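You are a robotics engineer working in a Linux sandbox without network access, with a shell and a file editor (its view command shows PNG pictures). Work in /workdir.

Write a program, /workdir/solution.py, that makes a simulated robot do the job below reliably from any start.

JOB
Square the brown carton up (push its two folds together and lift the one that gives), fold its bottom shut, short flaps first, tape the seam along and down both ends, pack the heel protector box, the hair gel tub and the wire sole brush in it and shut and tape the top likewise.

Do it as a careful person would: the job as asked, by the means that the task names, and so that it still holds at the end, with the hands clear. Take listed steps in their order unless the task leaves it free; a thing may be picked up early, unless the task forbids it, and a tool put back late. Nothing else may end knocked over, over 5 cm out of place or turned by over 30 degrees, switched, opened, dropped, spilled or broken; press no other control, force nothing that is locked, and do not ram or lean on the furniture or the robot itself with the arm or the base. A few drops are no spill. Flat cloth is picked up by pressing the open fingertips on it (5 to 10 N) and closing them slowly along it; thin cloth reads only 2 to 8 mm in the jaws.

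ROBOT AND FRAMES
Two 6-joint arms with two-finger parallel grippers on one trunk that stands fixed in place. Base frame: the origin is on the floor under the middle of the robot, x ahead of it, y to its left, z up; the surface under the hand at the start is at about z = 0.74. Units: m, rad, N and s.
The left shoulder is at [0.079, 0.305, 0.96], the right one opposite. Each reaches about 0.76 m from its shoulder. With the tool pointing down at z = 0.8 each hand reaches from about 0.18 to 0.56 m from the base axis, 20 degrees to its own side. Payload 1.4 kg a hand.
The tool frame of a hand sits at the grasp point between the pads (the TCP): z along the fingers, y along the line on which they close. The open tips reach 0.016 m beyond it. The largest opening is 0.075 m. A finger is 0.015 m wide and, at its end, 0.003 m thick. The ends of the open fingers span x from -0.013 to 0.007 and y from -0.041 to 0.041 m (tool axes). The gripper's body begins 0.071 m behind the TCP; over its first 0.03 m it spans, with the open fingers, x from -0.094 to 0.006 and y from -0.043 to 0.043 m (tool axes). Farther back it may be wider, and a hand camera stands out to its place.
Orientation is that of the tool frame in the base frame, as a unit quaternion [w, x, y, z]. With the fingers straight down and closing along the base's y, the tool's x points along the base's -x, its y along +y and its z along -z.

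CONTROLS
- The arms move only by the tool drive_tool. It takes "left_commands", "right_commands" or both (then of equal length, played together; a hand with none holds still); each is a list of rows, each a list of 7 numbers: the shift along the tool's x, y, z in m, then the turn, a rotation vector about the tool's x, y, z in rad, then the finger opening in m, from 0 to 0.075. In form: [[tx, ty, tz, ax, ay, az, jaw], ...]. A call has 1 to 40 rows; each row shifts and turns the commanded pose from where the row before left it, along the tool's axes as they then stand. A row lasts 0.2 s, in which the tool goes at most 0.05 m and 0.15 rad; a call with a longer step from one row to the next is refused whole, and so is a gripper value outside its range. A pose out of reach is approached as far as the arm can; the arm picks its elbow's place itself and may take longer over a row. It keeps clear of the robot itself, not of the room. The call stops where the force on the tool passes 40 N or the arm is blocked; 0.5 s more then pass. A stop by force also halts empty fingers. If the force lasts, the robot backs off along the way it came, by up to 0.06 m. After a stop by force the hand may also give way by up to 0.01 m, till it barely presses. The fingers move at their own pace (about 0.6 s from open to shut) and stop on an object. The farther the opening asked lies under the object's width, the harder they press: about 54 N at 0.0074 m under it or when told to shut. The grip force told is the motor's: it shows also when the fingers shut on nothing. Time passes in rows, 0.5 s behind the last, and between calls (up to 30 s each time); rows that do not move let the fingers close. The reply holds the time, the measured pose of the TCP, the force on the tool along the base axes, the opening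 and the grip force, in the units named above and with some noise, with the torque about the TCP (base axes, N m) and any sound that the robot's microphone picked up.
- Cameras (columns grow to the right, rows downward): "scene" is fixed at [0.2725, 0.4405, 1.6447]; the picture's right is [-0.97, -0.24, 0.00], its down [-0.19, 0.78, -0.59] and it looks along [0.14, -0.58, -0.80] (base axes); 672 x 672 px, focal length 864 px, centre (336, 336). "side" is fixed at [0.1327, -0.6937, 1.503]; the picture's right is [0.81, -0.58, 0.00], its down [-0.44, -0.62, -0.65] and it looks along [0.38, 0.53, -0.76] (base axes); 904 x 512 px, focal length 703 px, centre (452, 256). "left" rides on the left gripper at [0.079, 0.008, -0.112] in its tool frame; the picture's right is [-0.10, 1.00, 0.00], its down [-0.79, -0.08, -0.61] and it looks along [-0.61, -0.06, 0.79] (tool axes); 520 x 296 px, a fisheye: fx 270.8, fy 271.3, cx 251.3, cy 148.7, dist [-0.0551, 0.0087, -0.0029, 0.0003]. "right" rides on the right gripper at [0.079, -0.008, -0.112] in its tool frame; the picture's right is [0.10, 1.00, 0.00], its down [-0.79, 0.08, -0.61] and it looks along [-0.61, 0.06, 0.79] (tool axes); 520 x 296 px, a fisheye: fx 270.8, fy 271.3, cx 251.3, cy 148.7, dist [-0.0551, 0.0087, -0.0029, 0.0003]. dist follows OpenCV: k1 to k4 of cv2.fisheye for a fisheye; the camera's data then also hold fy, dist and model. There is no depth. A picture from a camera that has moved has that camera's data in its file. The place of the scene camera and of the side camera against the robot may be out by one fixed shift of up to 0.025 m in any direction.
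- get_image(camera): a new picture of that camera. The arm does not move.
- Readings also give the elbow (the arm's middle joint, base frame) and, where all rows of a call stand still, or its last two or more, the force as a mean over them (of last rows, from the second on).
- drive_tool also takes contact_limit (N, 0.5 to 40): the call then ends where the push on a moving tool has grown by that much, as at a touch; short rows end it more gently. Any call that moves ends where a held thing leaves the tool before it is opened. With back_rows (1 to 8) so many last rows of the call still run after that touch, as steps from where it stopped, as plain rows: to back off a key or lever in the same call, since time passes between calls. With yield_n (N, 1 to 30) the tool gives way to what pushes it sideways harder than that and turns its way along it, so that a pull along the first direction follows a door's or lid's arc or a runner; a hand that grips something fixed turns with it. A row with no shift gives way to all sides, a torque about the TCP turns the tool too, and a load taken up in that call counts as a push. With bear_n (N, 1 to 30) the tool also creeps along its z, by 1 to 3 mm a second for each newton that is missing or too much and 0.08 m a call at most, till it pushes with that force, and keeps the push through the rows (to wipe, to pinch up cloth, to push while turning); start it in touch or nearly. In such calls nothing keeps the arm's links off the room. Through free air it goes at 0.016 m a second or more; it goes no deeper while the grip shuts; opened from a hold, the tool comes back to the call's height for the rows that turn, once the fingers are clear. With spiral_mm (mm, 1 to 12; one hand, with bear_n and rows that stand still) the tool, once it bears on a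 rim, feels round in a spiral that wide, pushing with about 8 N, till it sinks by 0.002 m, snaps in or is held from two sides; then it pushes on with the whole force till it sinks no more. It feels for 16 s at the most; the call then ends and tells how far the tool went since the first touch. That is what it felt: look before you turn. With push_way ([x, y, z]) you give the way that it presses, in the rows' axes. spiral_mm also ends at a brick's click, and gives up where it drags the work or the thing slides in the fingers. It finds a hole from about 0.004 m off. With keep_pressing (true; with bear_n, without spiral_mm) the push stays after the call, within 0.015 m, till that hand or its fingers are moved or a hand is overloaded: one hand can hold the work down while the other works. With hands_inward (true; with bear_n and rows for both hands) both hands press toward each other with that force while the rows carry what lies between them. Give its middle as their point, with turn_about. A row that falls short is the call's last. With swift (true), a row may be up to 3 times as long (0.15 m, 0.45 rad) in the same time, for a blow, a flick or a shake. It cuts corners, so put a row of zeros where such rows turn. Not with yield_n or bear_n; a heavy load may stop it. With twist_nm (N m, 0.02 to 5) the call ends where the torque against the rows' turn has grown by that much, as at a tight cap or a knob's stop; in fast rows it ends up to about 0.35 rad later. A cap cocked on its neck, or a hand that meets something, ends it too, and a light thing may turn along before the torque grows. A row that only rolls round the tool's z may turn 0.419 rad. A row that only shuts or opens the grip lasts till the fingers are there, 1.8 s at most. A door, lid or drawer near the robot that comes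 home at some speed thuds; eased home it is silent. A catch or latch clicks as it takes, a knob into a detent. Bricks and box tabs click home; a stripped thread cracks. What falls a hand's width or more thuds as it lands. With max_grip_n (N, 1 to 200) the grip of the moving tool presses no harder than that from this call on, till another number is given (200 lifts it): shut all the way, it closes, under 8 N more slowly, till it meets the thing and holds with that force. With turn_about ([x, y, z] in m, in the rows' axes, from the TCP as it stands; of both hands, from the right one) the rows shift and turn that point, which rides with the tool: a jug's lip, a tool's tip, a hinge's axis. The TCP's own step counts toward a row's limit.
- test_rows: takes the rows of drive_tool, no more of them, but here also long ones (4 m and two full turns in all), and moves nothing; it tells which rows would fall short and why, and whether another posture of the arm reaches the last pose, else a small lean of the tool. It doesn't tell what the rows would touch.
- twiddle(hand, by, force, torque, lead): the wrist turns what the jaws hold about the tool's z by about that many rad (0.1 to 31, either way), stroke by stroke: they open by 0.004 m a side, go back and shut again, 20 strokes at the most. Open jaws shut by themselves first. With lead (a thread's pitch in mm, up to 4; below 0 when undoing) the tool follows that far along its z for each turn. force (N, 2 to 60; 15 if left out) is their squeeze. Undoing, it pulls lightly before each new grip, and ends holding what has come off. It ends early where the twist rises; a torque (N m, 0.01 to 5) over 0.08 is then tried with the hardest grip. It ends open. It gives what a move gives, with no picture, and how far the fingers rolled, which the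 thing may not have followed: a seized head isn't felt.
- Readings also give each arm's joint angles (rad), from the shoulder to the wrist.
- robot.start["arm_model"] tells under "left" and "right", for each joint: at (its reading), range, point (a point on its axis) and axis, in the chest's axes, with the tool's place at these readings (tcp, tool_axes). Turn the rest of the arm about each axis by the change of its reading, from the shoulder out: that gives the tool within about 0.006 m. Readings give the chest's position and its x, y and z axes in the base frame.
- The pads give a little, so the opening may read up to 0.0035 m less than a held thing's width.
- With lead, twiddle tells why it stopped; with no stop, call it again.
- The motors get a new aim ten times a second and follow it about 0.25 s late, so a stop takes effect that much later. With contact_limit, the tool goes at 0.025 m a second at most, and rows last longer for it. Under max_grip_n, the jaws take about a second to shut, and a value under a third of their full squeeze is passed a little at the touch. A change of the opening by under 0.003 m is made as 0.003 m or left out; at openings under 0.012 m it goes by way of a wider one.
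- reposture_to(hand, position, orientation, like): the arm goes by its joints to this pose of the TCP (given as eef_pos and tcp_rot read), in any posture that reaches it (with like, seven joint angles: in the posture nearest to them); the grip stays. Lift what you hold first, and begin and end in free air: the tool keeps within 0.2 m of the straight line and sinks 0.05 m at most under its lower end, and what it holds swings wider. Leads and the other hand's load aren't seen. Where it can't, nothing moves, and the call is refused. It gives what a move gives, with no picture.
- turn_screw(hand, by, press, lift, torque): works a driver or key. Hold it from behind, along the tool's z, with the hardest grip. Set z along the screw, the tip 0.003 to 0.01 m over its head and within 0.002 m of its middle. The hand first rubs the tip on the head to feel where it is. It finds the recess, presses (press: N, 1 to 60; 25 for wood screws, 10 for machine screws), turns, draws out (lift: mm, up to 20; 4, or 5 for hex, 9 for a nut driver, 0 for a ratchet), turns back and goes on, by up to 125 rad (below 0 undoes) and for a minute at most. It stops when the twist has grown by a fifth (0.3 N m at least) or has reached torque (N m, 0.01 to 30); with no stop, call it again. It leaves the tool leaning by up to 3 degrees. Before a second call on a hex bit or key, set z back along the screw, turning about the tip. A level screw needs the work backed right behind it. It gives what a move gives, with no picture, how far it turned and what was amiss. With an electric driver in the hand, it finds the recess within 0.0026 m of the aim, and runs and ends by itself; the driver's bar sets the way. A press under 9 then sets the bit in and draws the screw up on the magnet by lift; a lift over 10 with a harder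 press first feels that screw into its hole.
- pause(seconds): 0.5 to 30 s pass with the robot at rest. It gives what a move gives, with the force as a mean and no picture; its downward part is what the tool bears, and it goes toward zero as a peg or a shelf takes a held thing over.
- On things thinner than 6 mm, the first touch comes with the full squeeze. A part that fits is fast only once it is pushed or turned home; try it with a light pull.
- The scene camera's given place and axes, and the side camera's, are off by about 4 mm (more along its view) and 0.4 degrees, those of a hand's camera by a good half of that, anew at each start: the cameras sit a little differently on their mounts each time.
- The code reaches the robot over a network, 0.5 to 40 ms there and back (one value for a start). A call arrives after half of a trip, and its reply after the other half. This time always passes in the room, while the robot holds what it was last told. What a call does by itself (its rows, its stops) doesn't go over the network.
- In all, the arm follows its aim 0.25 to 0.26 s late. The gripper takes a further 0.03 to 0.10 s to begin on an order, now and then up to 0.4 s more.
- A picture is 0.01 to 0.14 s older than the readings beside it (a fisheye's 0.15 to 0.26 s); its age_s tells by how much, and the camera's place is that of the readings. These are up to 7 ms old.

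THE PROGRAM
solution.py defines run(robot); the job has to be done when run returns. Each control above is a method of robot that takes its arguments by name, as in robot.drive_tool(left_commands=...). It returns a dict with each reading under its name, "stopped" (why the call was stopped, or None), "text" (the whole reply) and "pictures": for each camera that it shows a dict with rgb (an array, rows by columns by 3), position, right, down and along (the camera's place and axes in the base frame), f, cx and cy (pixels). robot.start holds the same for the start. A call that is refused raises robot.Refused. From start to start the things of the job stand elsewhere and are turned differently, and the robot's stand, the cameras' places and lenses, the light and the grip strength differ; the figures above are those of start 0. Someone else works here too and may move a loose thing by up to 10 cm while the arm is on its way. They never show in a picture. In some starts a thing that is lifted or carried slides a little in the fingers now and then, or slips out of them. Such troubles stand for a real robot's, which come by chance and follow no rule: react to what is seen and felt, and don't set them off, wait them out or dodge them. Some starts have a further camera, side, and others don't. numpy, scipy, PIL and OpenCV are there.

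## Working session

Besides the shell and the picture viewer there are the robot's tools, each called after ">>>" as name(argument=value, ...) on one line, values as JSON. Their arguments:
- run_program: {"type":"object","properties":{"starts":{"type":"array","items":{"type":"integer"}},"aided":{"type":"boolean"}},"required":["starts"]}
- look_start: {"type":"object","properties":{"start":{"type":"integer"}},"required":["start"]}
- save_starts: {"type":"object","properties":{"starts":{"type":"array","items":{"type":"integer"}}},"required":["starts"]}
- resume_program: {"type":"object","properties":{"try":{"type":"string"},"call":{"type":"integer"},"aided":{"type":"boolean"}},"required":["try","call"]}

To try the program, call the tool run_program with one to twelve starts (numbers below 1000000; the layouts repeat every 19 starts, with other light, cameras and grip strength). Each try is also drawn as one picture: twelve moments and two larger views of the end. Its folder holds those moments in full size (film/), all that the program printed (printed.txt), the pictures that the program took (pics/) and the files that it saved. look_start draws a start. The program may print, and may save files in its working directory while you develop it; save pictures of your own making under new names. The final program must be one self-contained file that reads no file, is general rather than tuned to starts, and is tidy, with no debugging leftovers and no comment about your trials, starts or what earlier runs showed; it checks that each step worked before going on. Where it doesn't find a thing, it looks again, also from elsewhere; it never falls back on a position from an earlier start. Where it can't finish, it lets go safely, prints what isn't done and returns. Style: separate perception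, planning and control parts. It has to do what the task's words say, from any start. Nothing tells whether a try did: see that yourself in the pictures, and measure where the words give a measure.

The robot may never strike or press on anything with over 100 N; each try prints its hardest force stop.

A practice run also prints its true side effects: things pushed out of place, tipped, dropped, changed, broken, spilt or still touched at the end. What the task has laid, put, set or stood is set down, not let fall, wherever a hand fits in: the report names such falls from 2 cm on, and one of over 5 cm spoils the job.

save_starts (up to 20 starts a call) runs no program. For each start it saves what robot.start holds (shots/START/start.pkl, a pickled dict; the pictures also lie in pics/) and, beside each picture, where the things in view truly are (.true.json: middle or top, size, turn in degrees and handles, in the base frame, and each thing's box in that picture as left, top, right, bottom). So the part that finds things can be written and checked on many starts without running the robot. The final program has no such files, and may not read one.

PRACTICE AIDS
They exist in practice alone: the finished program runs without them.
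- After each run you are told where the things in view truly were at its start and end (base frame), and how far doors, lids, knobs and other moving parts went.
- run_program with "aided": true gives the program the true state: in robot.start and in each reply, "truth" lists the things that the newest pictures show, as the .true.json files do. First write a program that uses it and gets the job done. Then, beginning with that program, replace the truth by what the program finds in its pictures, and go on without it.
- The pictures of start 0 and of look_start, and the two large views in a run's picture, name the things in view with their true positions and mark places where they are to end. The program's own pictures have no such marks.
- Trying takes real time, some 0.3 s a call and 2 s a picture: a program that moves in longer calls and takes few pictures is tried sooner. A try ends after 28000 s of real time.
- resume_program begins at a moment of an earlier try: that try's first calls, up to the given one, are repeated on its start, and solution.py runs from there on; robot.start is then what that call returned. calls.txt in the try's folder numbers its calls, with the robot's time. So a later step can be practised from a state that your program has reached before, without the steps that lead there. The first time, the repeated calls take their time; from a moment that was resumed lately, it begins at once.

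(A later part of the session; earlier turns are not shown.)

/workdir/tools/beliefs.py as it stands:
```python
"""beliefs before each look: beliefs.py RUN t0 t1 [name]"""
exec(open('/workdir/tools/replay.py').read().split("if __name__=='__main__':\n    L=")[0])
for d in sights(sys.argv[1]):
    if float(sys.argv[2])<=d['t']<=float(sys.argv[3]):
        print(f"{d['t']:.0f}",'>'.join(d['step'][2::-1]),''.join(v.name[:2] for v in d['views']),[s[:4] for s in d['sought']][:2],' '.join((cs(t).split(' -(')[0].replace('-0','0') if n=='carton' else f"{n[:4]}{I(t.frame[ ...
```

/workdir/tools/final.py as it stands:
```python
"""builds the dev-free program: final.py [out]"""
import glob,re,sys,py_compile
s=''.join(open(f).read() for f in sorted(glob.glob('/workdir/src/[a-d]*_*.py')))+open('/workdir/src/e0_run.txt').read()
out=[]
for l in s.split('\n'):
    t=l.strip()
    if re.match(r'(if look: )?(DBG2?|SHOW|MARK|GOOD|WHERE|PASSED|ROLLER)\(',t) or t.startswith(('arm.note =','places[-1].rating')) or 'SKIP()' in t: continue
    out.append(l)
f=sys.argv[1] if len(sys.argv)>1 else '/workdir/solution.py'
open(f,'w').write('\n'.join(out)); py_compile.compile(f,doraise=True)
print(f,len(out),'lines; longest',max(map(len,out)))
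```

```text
truly, at the end (base frame, m): brown carton middle [0.524, -0.17, 0.79], turned -53.0 degrees; red tape gun middle [0.553, -0.447, 0.769], turned 15.0 degrees; brown carton back wall middle [0.418, -0.251, 0.79], turned to 90.2 degrees (shut 90.0, open 0.0); brown carton back top flap middle [0.444, -0.231, 0.838], turned to 90.0 degrees (shut 90.0, open 0.0); goods board middle [0.575, 0.207, 0.744], turned -96.0 degrees; brown carton right top flap middle [0.513, -0.265, 0.834], turned to 89.7 degrees (shut 90.0, open 0.0); brown carton right wall middle [0.533, -0.292, 0.79], turned to 89.8 degrees (shut 90.0, open 0.0)
truly, parts that move: brown carton left bottom flap turns from 90 (shut) to 0 (open) degrees: 0 at the start, -23.4 to 158.8 on the way, 89.6 at the end; brown carton front bottom flap turns from 90 (shut) to 0 (open) degrees: 0 at the start, 0 to 90.4 on the way, 89.9 at the end; brown carton back bottom flap turns from 90 (shut) to 0 (open) degrees: 0 at the start, -20.8 to 90.4 on the way, 90 at the end; brown carton left wall turns from 90 (shut) to 0 (open) degrees: 2 at the start, 2 to 135 on the way, 89.8 at the end; brown carton right bottom flap turns from 90 (shut) to 0 (open) degrees: -0 at the start, -2.3 to 104.7 on the way, 89.6 at the end; brown carton back wall turns from 90 (shut) to 0 (open) degrees: 178 at the start, 45 to 178 on the way, 90.2 at the end; brown carton right wall turns from 90 (shut) to 0 (open) degrees: 2 at the start, 2 to 135 on the way, 89.8 at the end; brown carton left top flap turns from 90 (shut) to 0 (open) degrees: 0 at the start, -23.3 to 159.3 on the way, 89.7 at the end
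LEFT []

start 136: the program ran to its end; ended at 960 s after 852 calls; force stops 0; side effects: none; picture: runs/125_start136/film.png
truly, at the start (base frame, m): brown carton middle [0.327, -0.109, 0.742], turned -89.0 degrees; heel protector box middle [0.4, 0.227, 0.764], turned 126.0 degrees; brown carton inside top [0.285, -0.11, 0.808], turned -89.0 degrees; hair gel tub middle [0.372, 0.131, 0.766], turned 123.0 degrees; wire sole brush middle [0.284, 0.122, 0.761], turned 120.0 degrees; brown carton back wall middle [0.329, -0.239, 0.75], turned to 178.0 degrees (shut 90.0, open 0.0); brown carton back top flap middle [0.411, -0.237, 0.75], turned to 0.0 degrees (shut 90.0, open 0.0); brown carton front top flap middle [0.408, -0.107, 0.742], turned to 0.0 degrees (shut 90.0, open 0.0); brown carton right wall middle [0.33, -0.274, 0.744], turned to 2.0 degrees (shut 90.0, open 0.0); brown carton left wall middle [0.326, -0.074, 0.748], turned to 2.0 degrees (shut 90.0, open 0.0); brown carton right top flap middle [0.407, -0.272, 0.744], turned to -0.0 degrees (shut 90.0, open 0.0); brown carton back bottom flap middle [0.248, -0.24, 0.75], turned to 0.0 degrees (shut 90.0, open 0.0); brown carton left top flap middle [0.404, -0.072, 0.748], turned to 0.0 degrees (shut 90.0, open 0.0); brown carton front bottom flap middle [0.246, -0.111, 0.742], turned to 0.0 degrees (shut 90.0, open 0.0); brown carton right bottom flap middle [0.253, -0.275, 0.744], turned to -0.0 degrees (shut 90.0, open 0.0); brown carton left bottom flap middle [0.249, -0.075, 0.748], turned to 0.0 degrees (shut 90.0, open 0.0)
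truly, at the end (base frame, m): brown carton middle [0.531, -0.181, 0.79], turned -54.0 degrees; red tape gun middle [0.358, -0.498, 0.769], turned -6.0 degrees; goods board middle [0.353, 0.167, 0.744], turned 123.0 degrees; brown carton back wall middle [0.423, -0.26, 0.79], turned to 90.2 degrees (shut 90.0, open 0.0); brown carton back top flap middle [0.45, -0.241, 0.838], turned to 90.2 degrees (shut 90.0, open 0.0); brown carton right top flap middle [0.518, -0.276, 0.834], turned to 89.8 degrees (shut 90.0, open 0.0); brown carton right wall middle [0.537, -0.303, 0.79], turned to 89.8 degrees (shut 90.0, open 0.0); white t-shirt middle [0.672, 0.32, 0.781], its own corners (two of the hem, then the upper outer ends) [[0.676, 0.4, 0.745], [0.695, 0.32, 0.745], [0.571, 0.303, 0.745], [0.743, 0.378, 0.747]], the middle of its top edge [0.612, 0.235, 0.746], 16% lying open; washing basket middle [0.66, 0.327, 0.785], turned 180.0 degrees; brown carton front top flap middle [0.504, -0.2, 0.838], turned to 90.2 degrees (shut 90.0, open 0.0); brown carton left top flap middle [0.436, -0.165, 0.834], turned to 89.8 degrees (shut 90.0, open 0.0)
truly, parts that move: brown carton back wall turns from 90 (shut) to 0 (open) degrees: 178 at the start, 45 to 178 on the way, 90.2 at the end; brown carton back top flap turns from 90 (shut) to 0 (open) degrees: 0 at the start, -0.7 to 90.3 on the way, 90.2 at the end; brown carton front top flap turns from 90 (shut) to 0 (open) degrees: 0 at the start, -17.5 to 90.3 on the way, 90.2 at the end; brown carton right wall turns from 90 (shut) to 0 (open) degrees: 2 at the start, 2 to 135 on the way, 89.8 at the end; brown carton left wall turns from 90 (shut) to 0 (open) degrees: 2 at the start, 2 to 135 on the way, 89.8 at the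 end; brown carton right top flap turns from 90 (shut) to 0 (open) degrees: -0 at the start, -3.9 to 98 on the way, 89.8 at the end; brown carton back bottom flap turns from 90 (shut) to 0 (open) degrees: 0 at the start, -22.6 to 90.4 on the way, 90 at the end; brown carton left top flap turns from 90 (shut) to 0 (open) degrees: 0 at the start, -24 to 157.8 on the way, 89.8 at the end
LEFT []

start 137: the program ran to its end; ended at 1108 s after 985 calls; force stops 1, the hardest at 40 N; side effects: none; picture: runs/125_start137/film.png
truly, at the start (base frame, m): brown carton middle [0.368, -0.26, 0.742], turned 12.0 degrees; heel protector box middle [0.325, 0.152, 0.764], turned -167.0 degrees; brown carton inside top [0.377, -0.301, 0.808], turned 12.0 degrees; hair gel tub middle [0.402, 0.089, 0.766], turned -170.0 degrees; wire sole brush middle [0.377, 0.005, 0.761], turned -173.0 degrees; goods board middle [0.362, 0.085, 0.744], turned -170.0 degrees; brown carton left wall middle [0.334, -0.267, 0.748], turned to 2.0 degrees (shut 90.0, open 0.0); brown carton left top flap middle [0.318, -0.191, 0.748], turned to 0.0 degrees (shut 90.0, open 0.0); brown carton front top flap middle [0.351, -0.18, 0.742], turned to 0.0 degrees (shut 90.0, open 0.0); brown carton left bottom flap middle [0.35, -0.343, 0.748], turned to 0.0 degrees (shut 90.0, open 0.0); brown carton front bottom flap middle [0.385, -0.339, 0.742], turned to 0.0 degrees (shut 90.0, open 0.0); brown carton back top flap middle [0.478, -0.153, 0.75], turned to 0.0 degrees (shut 90.0, open 0.0); brown carton back wall middle [0.495, -0.232, 0.75], turned to 178.0 degrees (shut 90.0, open 0.0); brown carton back bottom flap middle [0.512, -0.312, 0.75], turned to 0.0 degrees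 (shut 90.0, open 0.0); red tape gun middle [0.46, -0.563, 0.769], turned -11.0 degrees
truly, at the end (base frame, m): brown carton middle [0.533, -0.191, 0.79], turned -52.0 degrees; red tape gun middle [0.474, -0.576, 0.769], turned -11.0 degrees; goods board middle [0.362, 0.085, 0.744], turned -170.0 degrees; brown carton back wall middle [0.427, -0.273, 0.79], turned to 90.2 degrees (shut 90.0, open 0.0); brown carton back top flap middle [0.453, -0.253, 0.838], turned to 90.2 degrees (shut 90.0, open 0.0); brown carton right top flap middle [0.522, -0.286, 0.834], turned to 89.9 degrees (shut 90.0, open 0.0); brown carton right wall middle [0.542, -0.313, 0.79], turned to 89.8 degrees (shut 90.0, open 0.0); brown carton left top flap middle [0.438, -0.178, 0.834], turned to 89.9 degrees (shut 90.0, open 0.0); brown carton front top flap middle [0.507, -0.211, 0.838], turned to 90.3 degrees (shut 90.0, open 0.0)
truly, parts that move: brown carton left wall turns from 90 (shut) to 0 (open) degrees: 2 at the start, 2 to 135 on the way, 89.8 at the end; brown carton left top flap turns from 90 (shut) to 0 (open) degrees: 0 at the start, -23.3 to 156.1 on the way, 89.9 at the end; brown carton front top flap turns from 90 (shut) to 0 (open) degrees: 0 at the start, -16.5 to 90.4 on the way, 90.3 at the end; brown carton left bottom flap turns from 90 (shut) to 0 (open) degrees: 0 at the start, -22.9 to 157.5 on the way, 89.6 at the end; brown carton front bottom flap turns from 90 (shut) to 0 (open) degrees: 0 at the start, -0.3 to 90.4 on the way, 90 at the end; brown carton back top flap turns from 90 (shut) to 0 (open) degrees: 0 at the start, -0.4 to 90.4 on the way, 90.2 at the end; brown carton back wall turns from 90 (shut) to 0 (open) degrees: 178 at the start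, 45 to 178 on the way, 90.2 at the end; brown carton back bottom flap turns from 90 (shut) to 0 (open) degrees: 0 at the start, -20.9 to 90.4 on the way, 90 at the end
LEFT []

start 138: the program ran to its end; ended at 1054 s after 978 calls; force stops 0; side effects: none; picture: runs/125_start138/film.png
truly, at the start (base frame, m): brown carton middle [0.323, -0.197, 0.742], turned -102.0 degrees; heel protector box middle [0.298, 0.101, 0.764], turned -85.0 degrees; brown carton inside top [0.282, -0.189, 0.808], turned -102.0 degrees; hair gel tub middle [0.371, 0.169, 0.766], turned -88.0 degrees; wire sole brush middle [0.451, 0.132, 0.761], turned -91.0 degrees; goods board middle [0.369, 0.129, 0.744], turned -88.0 degrees; brown carton left wall middle [0.33, -0.163, 0.748], turned to 2.0 degrees (shut 90.0, open 0.0); brown carton back wall middle [0.297, -0.324, 0.75], turned to 178.0 degrees (shut 90.0, open 0.0); brown carton left bottom flap middle [0.254, -0.147, 0.748], turned to 0.0 degrees (shut 90.0, open 0.0); brown carton left top flap middle [0.406, -0.178, 0.748], turned to 0.0 degrees (shut 90.0, open 0.0); brown carton front top flap middle [0.403, -0.213, 0.742], turned to 0.0 degrees (shut 90.0, open 0.0); brown carton front bottom flap middle [0.244, -0.181, 0.742], turned to 0.0 degrees (shut 90.0, open 0.0); brown carton back top flap middle [0.377, -0.341, 0.75], turned to 0.0 degrees (shut 90.0, open 0.0); brown carton back bottom flap middle [0.218, -0.308, 0.75], turned to 0.0 degrees (shut 90.0, open 0.0); brown carton right wall middle [0.29, -0.359, 0.744], turned to 2.0 degrees (shut 90.0, open 0.0); brown carton right top flap middle [0.366, -0.374, 0.744], turned to -0.0 degrees (shut 90.0, open 0.0)
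truly, at the end (base frame, m): brown carton middle [0.527, -0.176, 0.79], turned -54.0 degrees; red tape gun middle [0.412, -0.518, 0.769], turned -14.0 degrees; goods board middle [0.369, 0.129, 0.744], turned -88.0 degrees; brown carton back wall middle [0.419, -0.255, 0.791], turned to 90.2 degrees (shut 90.0, open 0.0); brown carton back top flap middle [0.446, -0.236, 0.839], turned to 90.0 degrees (shut 90.0, open 0.0); brown carton right top flap middle [0.514, -0.271, 0.835], turned to 89.6 degrees (shut 90.0, open 0.0); brown carton right wall middle [0.533, -0.298, 0.79], turned to 89.8 degrees (shut 90.0, open 0.0); brown carton front top flap middle [0.5, -0.195, 0.838], turned to 90.0 degrees (shut 90.0, open 0.0); brown carton left top flap middle [0.432, -0.16, 0.835], turned to 89.7 degrees (shut 90.0, open 0.0)
truly, parts that move: brown carton left wall turns from 90 (shut) to 0 (open) degrees: 2 at the start, 2 to 135 on the way, 89.8 at the end; brown carton back wall turns from 90 (shut) to 0 (open) degrees: 178 at the start, 45 to 178 on the way, 90.2 at the end; brown carton left bottom flap turns from 90 (shut) to 0 (open) degrees: 0 at the start, -23.4 to 158.1 on the way, 89.6 at the end; brown carton left top flap turns from 90 (shut) to 0 (open) degrees: 0 at the start, -23.9 to 157.5 on the way, 89.7 at the end; brown carton front top flap turns from 90 (shut) to 0 (open) degrees: 0 at the start, -13.8 to 90 on the way, 90 at the end; brown carton front bottom flap turns from 90 (shut) to 0 (open) degrees: 0 at the start, -0.1 to 90.3 on the way, 89.4 at the end; brown carton back top flap turns from 90 (shut) to 0 (open) degrees: 0 at the start, -0.2 to 90.1 on the way, 90 at the end; brown carton back bottom flap turns from 90 (shut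) to 0 (open) degrees: 0 at the start, -18.8 to 90.4 on the way, 89.6 at the end
LEFT []

start 139: the program ran to its end; ended at 1078 s after 974 calls; force stops 0; side effects: none; picture: runs/125_start139/film.png
truly, at the start (base frame, m): brown carton middle [0.396, -0.23, 0.742], turned -60.0 degrees; heel protector box middle [0.484, 0.194, 0.764], turned 114.0 degrees; brown carton inside top [0.36, -0.251, 0.808], turned -60.0 degrees; hair gel tub middle [0.438, 0.106, 0.766], turned 111.0 degrees; wire sole brush middle [0.35, 0.114, 0.761], turned 108.0 degrees; brown carton left bottom flap middle [0.312, -0.238, 0.748], turned to 0.0 degrees (shut 90.0, open 0.0); brown carton left wall middle [0.378, -0.199, 0.748], turned to 2.0 degrees (shut 90.0, open 0.0); brown carton front bottom flap middle [0.326, -0.271, 0.742], turned to 0.0 degrees (shut 90.0, open 0.0); brown carton left top flap middle [0.445, -0.16, 0.748], turned to 0.0 degrees (shut 90.0, open 0.0); brown carton front top flap middle [0.466, -0.189, 0.742], turned to 0.0 degrees (shut 90.0, open 0.0); brown carton back bottom flap middle [0.391, -0.383, 0.75], turned to 0.0 degrees (shut 90.0, open 0.0); brown carton back wall middle [0.462, -0.342, 0.75], turned to 178.0 degrees (shut 90.0, open 0.0); brown carton back top flap middle [0.532, -0.301, 0.75], turned to 0.0 degrees (shut 90.0, open 0.0); goods board middle [0.426, 0.144, 0.744], turned 111.0 degrees; carton leaflet middle [0.747, -0.258, 0.873], turned -92.0 degrees
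truly, at the end (base frame, m): brown carton middle [0.534, -0.173, 0.79], turned -56.0 degrees; red tape gun middle [0.446, -0.604, 0.769], turned -20.0 degrees; goods board middle [0.426, 0.147, 0.744], turned 110.0 degrees; brown carton back wall middle [0.423, -0.248, 0.79], turned to 90.4 degrees (shut 90.0, open 0.0); brown carton back top flap middle [0.45, -0.229, 0.838], turned to 90.3 degrees (shut 90.0, open 0.0); brown carton right top flap middle [0.516, -0.268, 0.834], turned to 89.9 degrees (shut 90.0, open 0.0); brown carton right wall middle [0.535, -0.295, 0.79], turned to 89.6 degrees (shut 90.0, open 0.0); brown carton front top flap middle [0.506, -0.191, 0.838], turned to 90.3 degrees (shut 90.0, open 0.0)
truly, parts that move: brown carton left bottom flap turns from 90 (shut) to 0 (open) degrees: 0 at the start, -23.4 to 158.2 on the way, 89.6 at the end; brown carton left wall turns from 90 (shut) to 0 (open) degrees: 2 at the start, 2 to 135 on the way, 89.6 at the end; brown carton front bottom flap turns from 90 (shut) to 0 (open) degrees: 0 at the start, 0 to 90.3 on the way, 89.8 at the end; brown carton left top flap turns from 90 (shut) to 0 (open) degrees: 0 at the start, -24.1 to 161.6 on the way, 91.7 at the end; brown carton front top flap turns from 90 (shut) to 0 (open) degrees: 0 at the start, -20.9 to 90.4 on the way, 90.3 at the end; brown carton back bottom flap turns from 90 (shut) to 0 (open) degrees: 0 at the start, -21.3 to 90.4 on the way, 90 at the end; brown carton back wall turns from 90 (shut) to 0 (open) degrees: 178 at the start, 45 to 178 on the way, 90.4 at the end; brown carton back top flap turns from 90 (shut) to 0 (open) degrees: 0 at the start, -0.7 to 90.4 on the way, 90.3 at the end
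LEFT []

start 140: the program ran to its end; ended at 1069 s after 935 calls; force stops 0; side effects: none; picture: runs/125_start140/film.png
truly, at the start (base frame, m): brown carton middle [0.346, -0.212, 0.742], turned -65.0 degrees; heel protector box middle [0.439, 0.009, 0.764], turned 12.0 degrees; brown carton inside top [0.307, -0.23, 0.808], turned -65.0 degrees; hair gel tub middle [0.363, 0.072, 0.766], turned 9.0 degrees; wire sole brush middle [0.389, 0.157, 0.761], turned 6.0 degrees; brown carton back wall middle [0.401, -0.33, 0.75], turned to 178.0 degrees (shut 90.0, open 0.0); brown carton back bottom flap middle [0.327, -0.365, 0.75], turned to 0.0 degrees (shut 90.0, open 0.0); brown carton right wall middle [0.416, -0.362, 0.744], turned to 2.0 degrees (shut 90.0, open 0.0); brown carton right bottom flap middle [0.346, -0.395, 0.744], turned to -0.0 degrees (shut 90.0, open 0.0); brown carton back top flap middle [0.474, -0.296, 0.75], turned to 0.0 degrees (shut 90.0, open 0.0); brown carton front bottom flap middle [0.272, -0.247, 0.742], turned to 0.0 degrees (shut 90.0, open 0.0); brown carton right top flap middle [0.486, -0.329, 0.744], turned to -0.0 degrees (shut 90.0, open 0.0); brown carton left wall middle [0.331, -0.181, 0.748], turned to 2.0 degrees (shut 90.0, open 0.0); brown carton left bottom flap middle [0.261, -0.213, 0.748], turned to 0.0 degrees (shut 90.0, open 0.0); brown carton front top flap middle [0.419, -0.178, 0.742], turned to 0.0 degrees (shut 90.0, open 0.0); brown carton left top flap middle [0.401, -0.148, 0.748], turned to 0.0 degrees (shut 90.0, open 0.0)
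truly, at the end (base frame, m): brown carton middle [0.525, -0.172, 0.79], turned -55.0 degrees; red tape gun middle [0.379, -0.567, 0.769], turned -11.0 degrees; goods board middle [0.403, 0.076, 0.744], turned 9.0 degrees; brown carton back wall middle [0.417, -0.25, 0.79], turned to 90.6 degrees (shut 90.0, open 0.0); brown carton back top flap middle [0.444, -0.231, 0.838], turned to 90.1 degrees (shut 90.0, open 0.0); brown carton right top flap middle [0.51, -0.267, 0.834], turned to 89.8 degrees (shut 90.0, open 0.0); brown carton right wall middle [0.529, -0.295, 0.79], turned to 89.4 degrees (shut 90.0, open 0.0); brown carton front top flap middle [0.498, -0.191, 0.838], turned to 90.1 degrees (shut 90.0, open 0.0)
truly, parts that move: brown carton back wall turns from 90 (shut) to 0 (open) degrees: 178 at the start, 45 to 178 on the way, 90.6 at the end; brown carton back bottom flap turns from 90 (shut) to 0 (open) degrees: 0 at the start, -19.2 to 90.4 on the way, 90 at the end; brown carton right wall turns from 90 (shut) to 0 (open) degrees: 2 at the start, 2 to 135 on the way, 89.4 at the end; brown carton right bottom flap turns from 90 (shut) to 0 (open) degrees: -0 at the start, -6 to 98.9 on the way, 89.6 at the end; brown carton back top flap turns from 90 (shut) to 0 (open) degrees: 0 at the start, -2.6 to 90.2 on the way, 90.1 at the end; brown carton front bottom flap turns from 90 (shut) to 0 (open) degrees: 0 at the start, -0.7 to 90.4 on the way, 89.9 at the end; brown carton right top flap turns from 90 (shut) to 0 (open) degrees: -0 at the start, -1.8 to 98.7 on the way, 89.8 at the end; brown carton left wall turns from 90 (shut) to 0 (open) degrees: 2 at the start, 2 to 135 on the way, 89.4 at the end
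LEFT []
```

```bash
cd /workdir && ls runs | tail -15 && tail -60 runs/125_start130/dev.txt | cut -c1-260 && cat runs/125_start130/printed.txt | tail -20 | cut -c1-260
```

```text
122_start127
123_start122
124_start127
125_start129
125_start130
125_start131
125_start132
125_start133
125_start134
125_start135
125_start136
125_start137
125_start138
125_start139
125_start140
<t39.4 c31> Done: finding the things
took gun 0.0218
<t61.4 c59> Done: laying the tape gun ready
slide to c(425 -259 746) yaw-99 z(-99 16 0) sk88 +(0 0 -1 -0) -(0 -0 -1 -1)
[slid] ?
<t92.3 c82> A step did not work: stopped in row 5 (left hand): the force on the tool passed its limit at 40 N (the readings are from after the stop); the commanded pose is now the measured one
   @t103.4 square_up>squeeze>_logged>follow 
[again] ?
<t120.7 c109> [squared] ?
<t160.7 c149> Done: squaring the carton up
place (440 -210 -56)
carry left c(440 -210 854) yaw-56 z(0 0 100) sk6 +(-0 -0 1 4) -(-2 -1 1 1) (0.48, 0.025, 0.0263)
[carried] ?
<t190.1 c173> [both] ?
[sheared] ?
[square] ?
[turned 0.0027] ?
[braced] ?
[pinched 0.0255] ?
[creased] ?
<t248.6 c229> [trapped] ?
<t288.0 c266> [rolled] ?
<t310.3 c285> took gun 0.0218
[clamp] ?
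  <row 32 (right hand): the held thing left the tool>A step did not work: the gun has slipped out
   @t359.0 shut>tape>bear 
[again] ?
<t376.8 c348>    @t379.1 shut>tape>move_gun>right_gun>first_plan the hand cannot turn the gun over
nudge left (3, 0.074, np.float64(0.015)) c(447 -209 853) yaw-56 z(-0 -0 100) sk0 +(84 38 82 38) -(0 2 0 0)
[nudged] ?
<t418.8 c372>    @t418.8 shut>tape>move_gun>right_gun>first_plan the hand cannot turn the gun over
The carton has to stand elsewhere: the hand cannot turn the gun over
place (455 -210 -61)
nudge left (3, 0.074, np.float64(0.015)) c(454 -204 853) yaw-59 z(1 0 100) sk0 +(85 38 86 38) -(0 1 0 1)
[nudged] ?
<t453.9 c391>    @t453.9 shut>tape>move_gun>right_gun>first_plan the hand cannot turn the gun over
nudge left (2, 0.0195, np.float64(0.015)) c(461 -214 853) yaw-61 z(0 0 100) sk0 +(86 38 86 38) -(0 1 0 1)
[nudged] ?
<t486.0 c409>    @t486.0 shut>tape>move_gun>right_gun>first_plan the hand cannot turn the gun over
The carton has to stand elsewhere: the hand cannot turn the gun over
place (425 -210 -61)
A step did not work: no hand can push the carton on
   @t492.1 nudge>first_plan no hand can push the carton on
[again] ?
<t505.9 c421>    @t505.9 shut>tape>move_gun>right_gun>first_plan the hand cannot turn the gun over
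stopped at task 3
```

```bash
cd /workdir && cp solution.py tmp/dev125.py && python3 tools/final.py && diff solution.py tmp/final_v3.py | head -5; grep -nE "DBG|SHOW|WHERE|MARK|SKIP|PASSED|GOOD\b|open\(|imwrite|pickle" solution.py | head; wc solution.py; ls runs/125_start130
```

```text
/workdir/solution.py 3109 lines; longest 153
  3108  20997 166221 solution.py
calls.txt
dev.txt
film
film.png
log.pkl
pics
printed.txt
sights.pkl
solution.py
```

View /workdir/runs/125_start130/film.png

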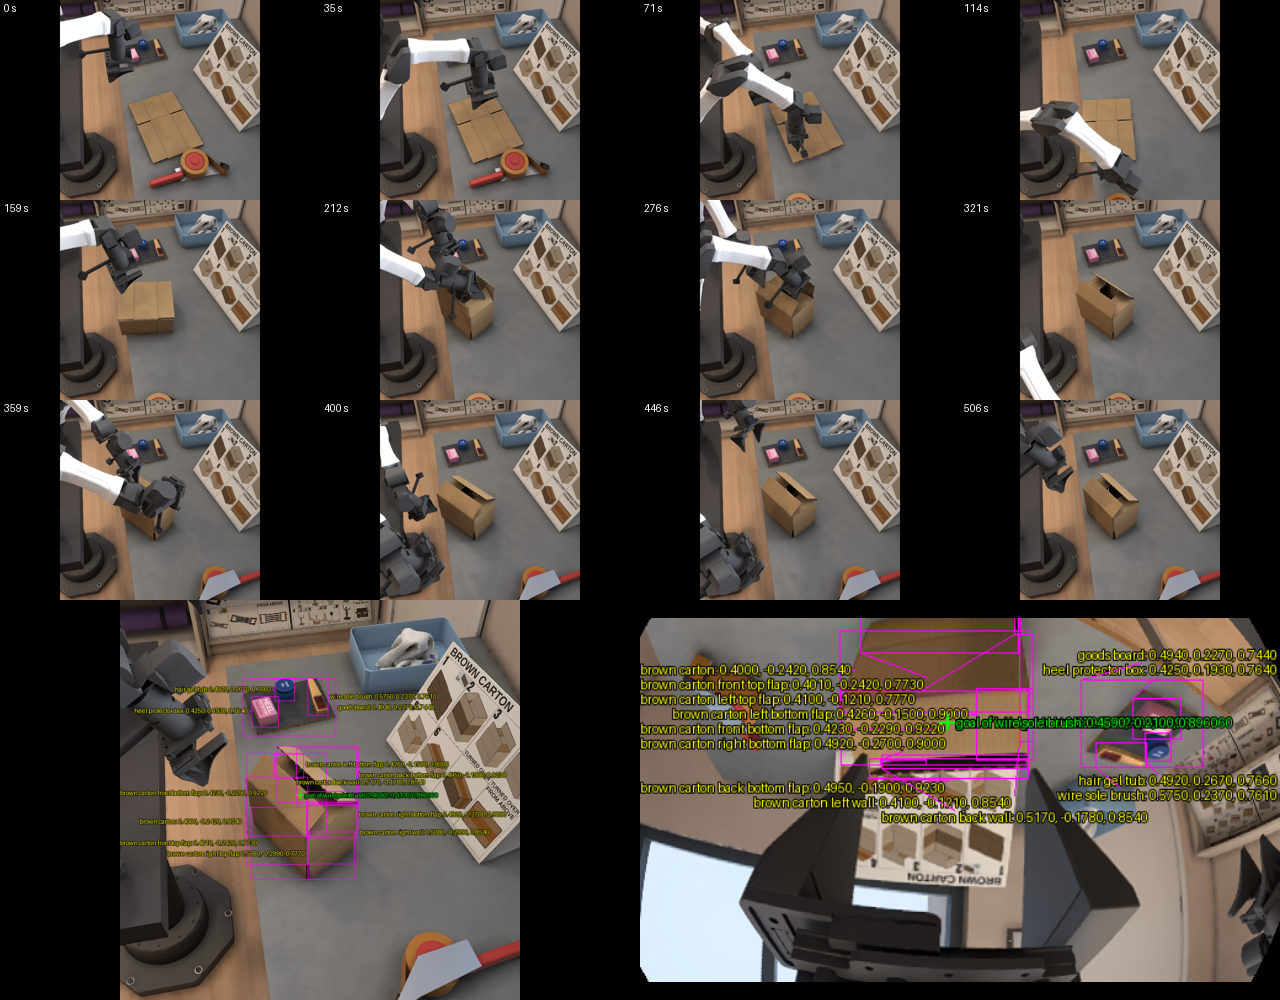

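```bash
cd /workdir && grep -n "def right_gun" -A60 src/d1_steps.py | cut -c1-200; grep -n "def move_gun" -A60 src/d1_steps.py | cut -c1-200; python3 tools/beliefs.py 125_start130 355 400 gun 2>&1 | tail -12 | cut -c1-250
```

```text
378:    def right_gun(self):
379-        """Lay the flipped gun on its side plate again."""
380-        right, rig = self.right, self.rig
381-
382-        def plan(goal):
383-            return plan_righting(right, self.eye.frame("gun"), goal, self.room_for_gun())
384-
385-        goal, _ = first_plan(((goal, plan(goal)) for goal in (self.homes["gun"], RIGHTING_PLACE)), "the hand cannot turn the gun over")
386-        path = self.take(right, FlippedGun, partial(plan, goal))
387-        rig.move(right, *path[3:-4], speed=0.08)
388-        rig.grip(right, SHUT, max_grip_n=FULL_GRIP)
389-        self.loads[right] = Load(Gun, hanging_hold(right.pose, self.loads[right].hold), path[-4:-1])
390-        self.bear(right)
391-        self.approach({right: path[-1:]}, None)
392-        rig.move(right, path[-2], speed=0.06)
393-        rig.grip(right, SHUT, max_grip_n=FlippedGun.squeeze)
394-        self.put(right)
395-        self.find("gun")
396-
397-    def clamp(self):
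398-        """Hold both long flaps down with the left hand. Flaps that tape holds already do not push back, so it has to press them."""
399-        left, rig, taped = self.left, self.rig, 1 in self.carton.taped
400-        path = self.reach("carton", lambda: {left: plan_clamp(left, self.carton, self.eye.blocks())}, OPEN)[left]
401-        for stage, (_, jaw) in zip(path[1:], CLAMPING[1:]):
402-            rig.creep({left: [stage]}, most=22, jaws={left: [OPEN if taped else jaw]}, near=0.004, tries=2, strain=LIGHT_STRAIN)
403-        firmly = (path[-1][0], -Z * (12 if taped else 4))
404-        rig.move(left, firmly, firmly, firmly, firmly if taped else path[-1], strain=LIGHT_STRAIN)
405-        self.glance(self.carton.folded(dict.fromkeys(range(4), 90 * DEG)))
406-        SHOW('clamp')
407-        if not self.carton.shut:
408-            raise Trouble("the long flaps are not held down")
409-
410-    def plan_steady(self, least):
411-        path = plan_taping(self.carton, self.loads[self.right].hold, OVER[-1:] + DOWN + CUTTING[:-1])
412-        return plan_steady(self.left, self.carton.with_tape(), self.eye.blocks(), self.right.claim(path, Gun.girth), least)
413-
414-    def draw_gun(self, moments):
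415-        """Lead the roller through some moments, and correct the hold by where the last of them was felt."""
416-        right, load = self.right, self.bear(self.right)
417-        right.point = apply(load.hold, Gun.ROLLER)
418-        for stage in plan_taping(self.carton, load.hold, moments):
419-            self.rig.creep({right: [stage]}, most=10, tries=2, speed=0.05)
420-        if right.push.any():
421-            way = unit(right.push)
422-            short = way * (way @ (apply(right.aim, right.point) - apply(right.pose, right.point)))
423-            DBG('felt', I(short, 1000))
424-            if abs(short[2]) > 0.018:
425-                raise Trouble("the roller has missed the carton")
426-            load.hold = inverse(right.pose) @ shifted(right.pose @ load.hold, short)
427-
428-    def cut_tape(self):
429-        """Tip the gun till its blade is heard to cut."""
430-        right, load = self.right, self.bear(self.right)
431-        right.point = apply(load.hold, Gun.ROLLER)
432-        for stage in plan_taping(self.carton, load.hold, CUTTING):
433-            if self.rig.sounds[-1:] != ["snap"]:
434-                self.rig.creep({right: [stage]}, tries=1, speed=0.05)
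435-        if self.rig.sounds[-1:] != ["snap"]:
436-            raise Trouble("the tape is not cut")
437-
438-    def tape(self):
354:    def move_gun(self, goal):
355-        """Lay the gun at a goal, or else bring it to where and how that can be done."""
356-        if not self.eye.knows("gun") or self.eye.lost("gun"):
357-            self.find("gun")
358-        if self.eye.kind("gun") is FlippedGun:
359-            return self.right_gun()
360-        if self.eye.kind("gun") is not Gun:
361-            return self.topple_gun()
362-        goals = [goal] + [RIGHTING_PLACE @ pose(R=rot(Z * turn * DEG)) for turn in (0, 40, -40, 80, -80, 120, -120)]
363-        grips, goal, _ = first_plan(((grips, goal, self.plan_gun(grips, goal)) for goal in goals
364-                                     for grips in (Gun.CARRYING, Gun.CARRYING @ pose(R=rot(Z * math.pi)))), "the hand cannot move the gun")
365-        self.put(self.right, self.take(self.right, Gun, lambda: self.plan_gun(grips, goal))[3:])
366-
367-    def topple_gun(self):
368-        """Tip the standing gun over onto its side plate."""
369-        eye, right, rig, kind = self.eye, self.right, self.rig, self.eye.kind("gun")
370-        path = self.take(right, kind, lambda: plan_topple(right, kind, eye.frame("gun"), RIGHTING_PLACE, self.room_for_gun()))
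371-        self.approach({right: path[3:]}, None)
372-        rig.move(right, *path[4:-1], speed=0.06, spin=0.4)
373-        self.release(right, OPEN)
374-        rig.move(right, path[-1], speed=0.04)
375-        eye.drop("gun", eye.forget("gun")[:3, 3])
376-        self.find("gun")
377-
378-    def right_gun(self):
379-        """Lay the flipped gun on its side plate again."""
380-        right, rig = self.right, self.rig
381-
382-        def plan(goal):
383-            return plan_righting(right, self.eye.frame("gun"), goal, self.room_for_gun())
384-
385-        goal, _ = first_plan(((goal, plan(goal)) for goal in (self.homes["gun"], RIGHTING_PLACE)), "the hand cannot turn the gun over")
386-        path = self.take(right, FlippedGun, partial(plan, goal))
387-        rig.move(right, *path[3:-4], speed=0.08)
388-        rig.grip(right, SHUT, max_grip_n=FULL_GRIP)
389-        self.loads[right] = Load(Gun, hanging_hold(right.pose, self.loads[right].hold), path[-4:-1])
390-        self.bear(right)
391-        self.approach({right: path[-1:]}, None)
392-        rig.move(right, path[-2], speed=0.06)
393-        rig.grip(right, SHUT, max_grip_n=FlippedGun.squeeze)
394-        self.put(right)
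395-        self.find("gun")
396-
397-    def clamp(self):
398-        """Hold both long flaps down with the left hand. Flaps that tape holds already do not push back, so it has to press them."""
399-        left, rig, taped = self.left, self.rig, 1 in self.carton.taped
400-        path = self.reach("carton", lambda: {left: plan_clamp(left, self.carton, self.eye.blocks())}, OPEN)[left]
401-        for stage, (_, jaw) in zip(path[1:], CLAMPING[1:]):
402-            rig.creep({left: [stage]}, most=22, jaws={left: [OPEN if taped else jaw]}, near=0.004, tries=2, strain=LIGHT_STRAIN)
403-        firmly = (path[-1][0], -Z * (12 if taped else 4))
404-        rig.move(left, firmly, firmly, firmly, firmly if taped else path[-1], strain=LIGHT_STRAIN)
405-        self.glance(self.carton.folded(dict.fromkeys(range(4), 90 * DEG)))
406-        SHOW('clamp')
407-        if not self.carton.shut:
408-            raise Trouble("the long flaps are not held down")
409-
410-    def plan_steady(self, least):
411-        path = plan_taping(self.carton, self.loads[self.right].hold, OVER[-1:] + DOWN + CUTTING[:-1])
412-        return plan_steady(self.left, self.carton.with_tape(), self.eye.blocks(), self.right.claim(path, Gun.girth), least)
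413-
414-    def draw_gun(self, moments):
359 tape>bear>see_held scsileri [] gun(560 -362 996)-8
375 find>search>view scsileri ['cart'] 
379 find>search>view scsileri ['gun'] 
400 in_place>nudge>reach scsile [] gun(684 -574 766)-171
```

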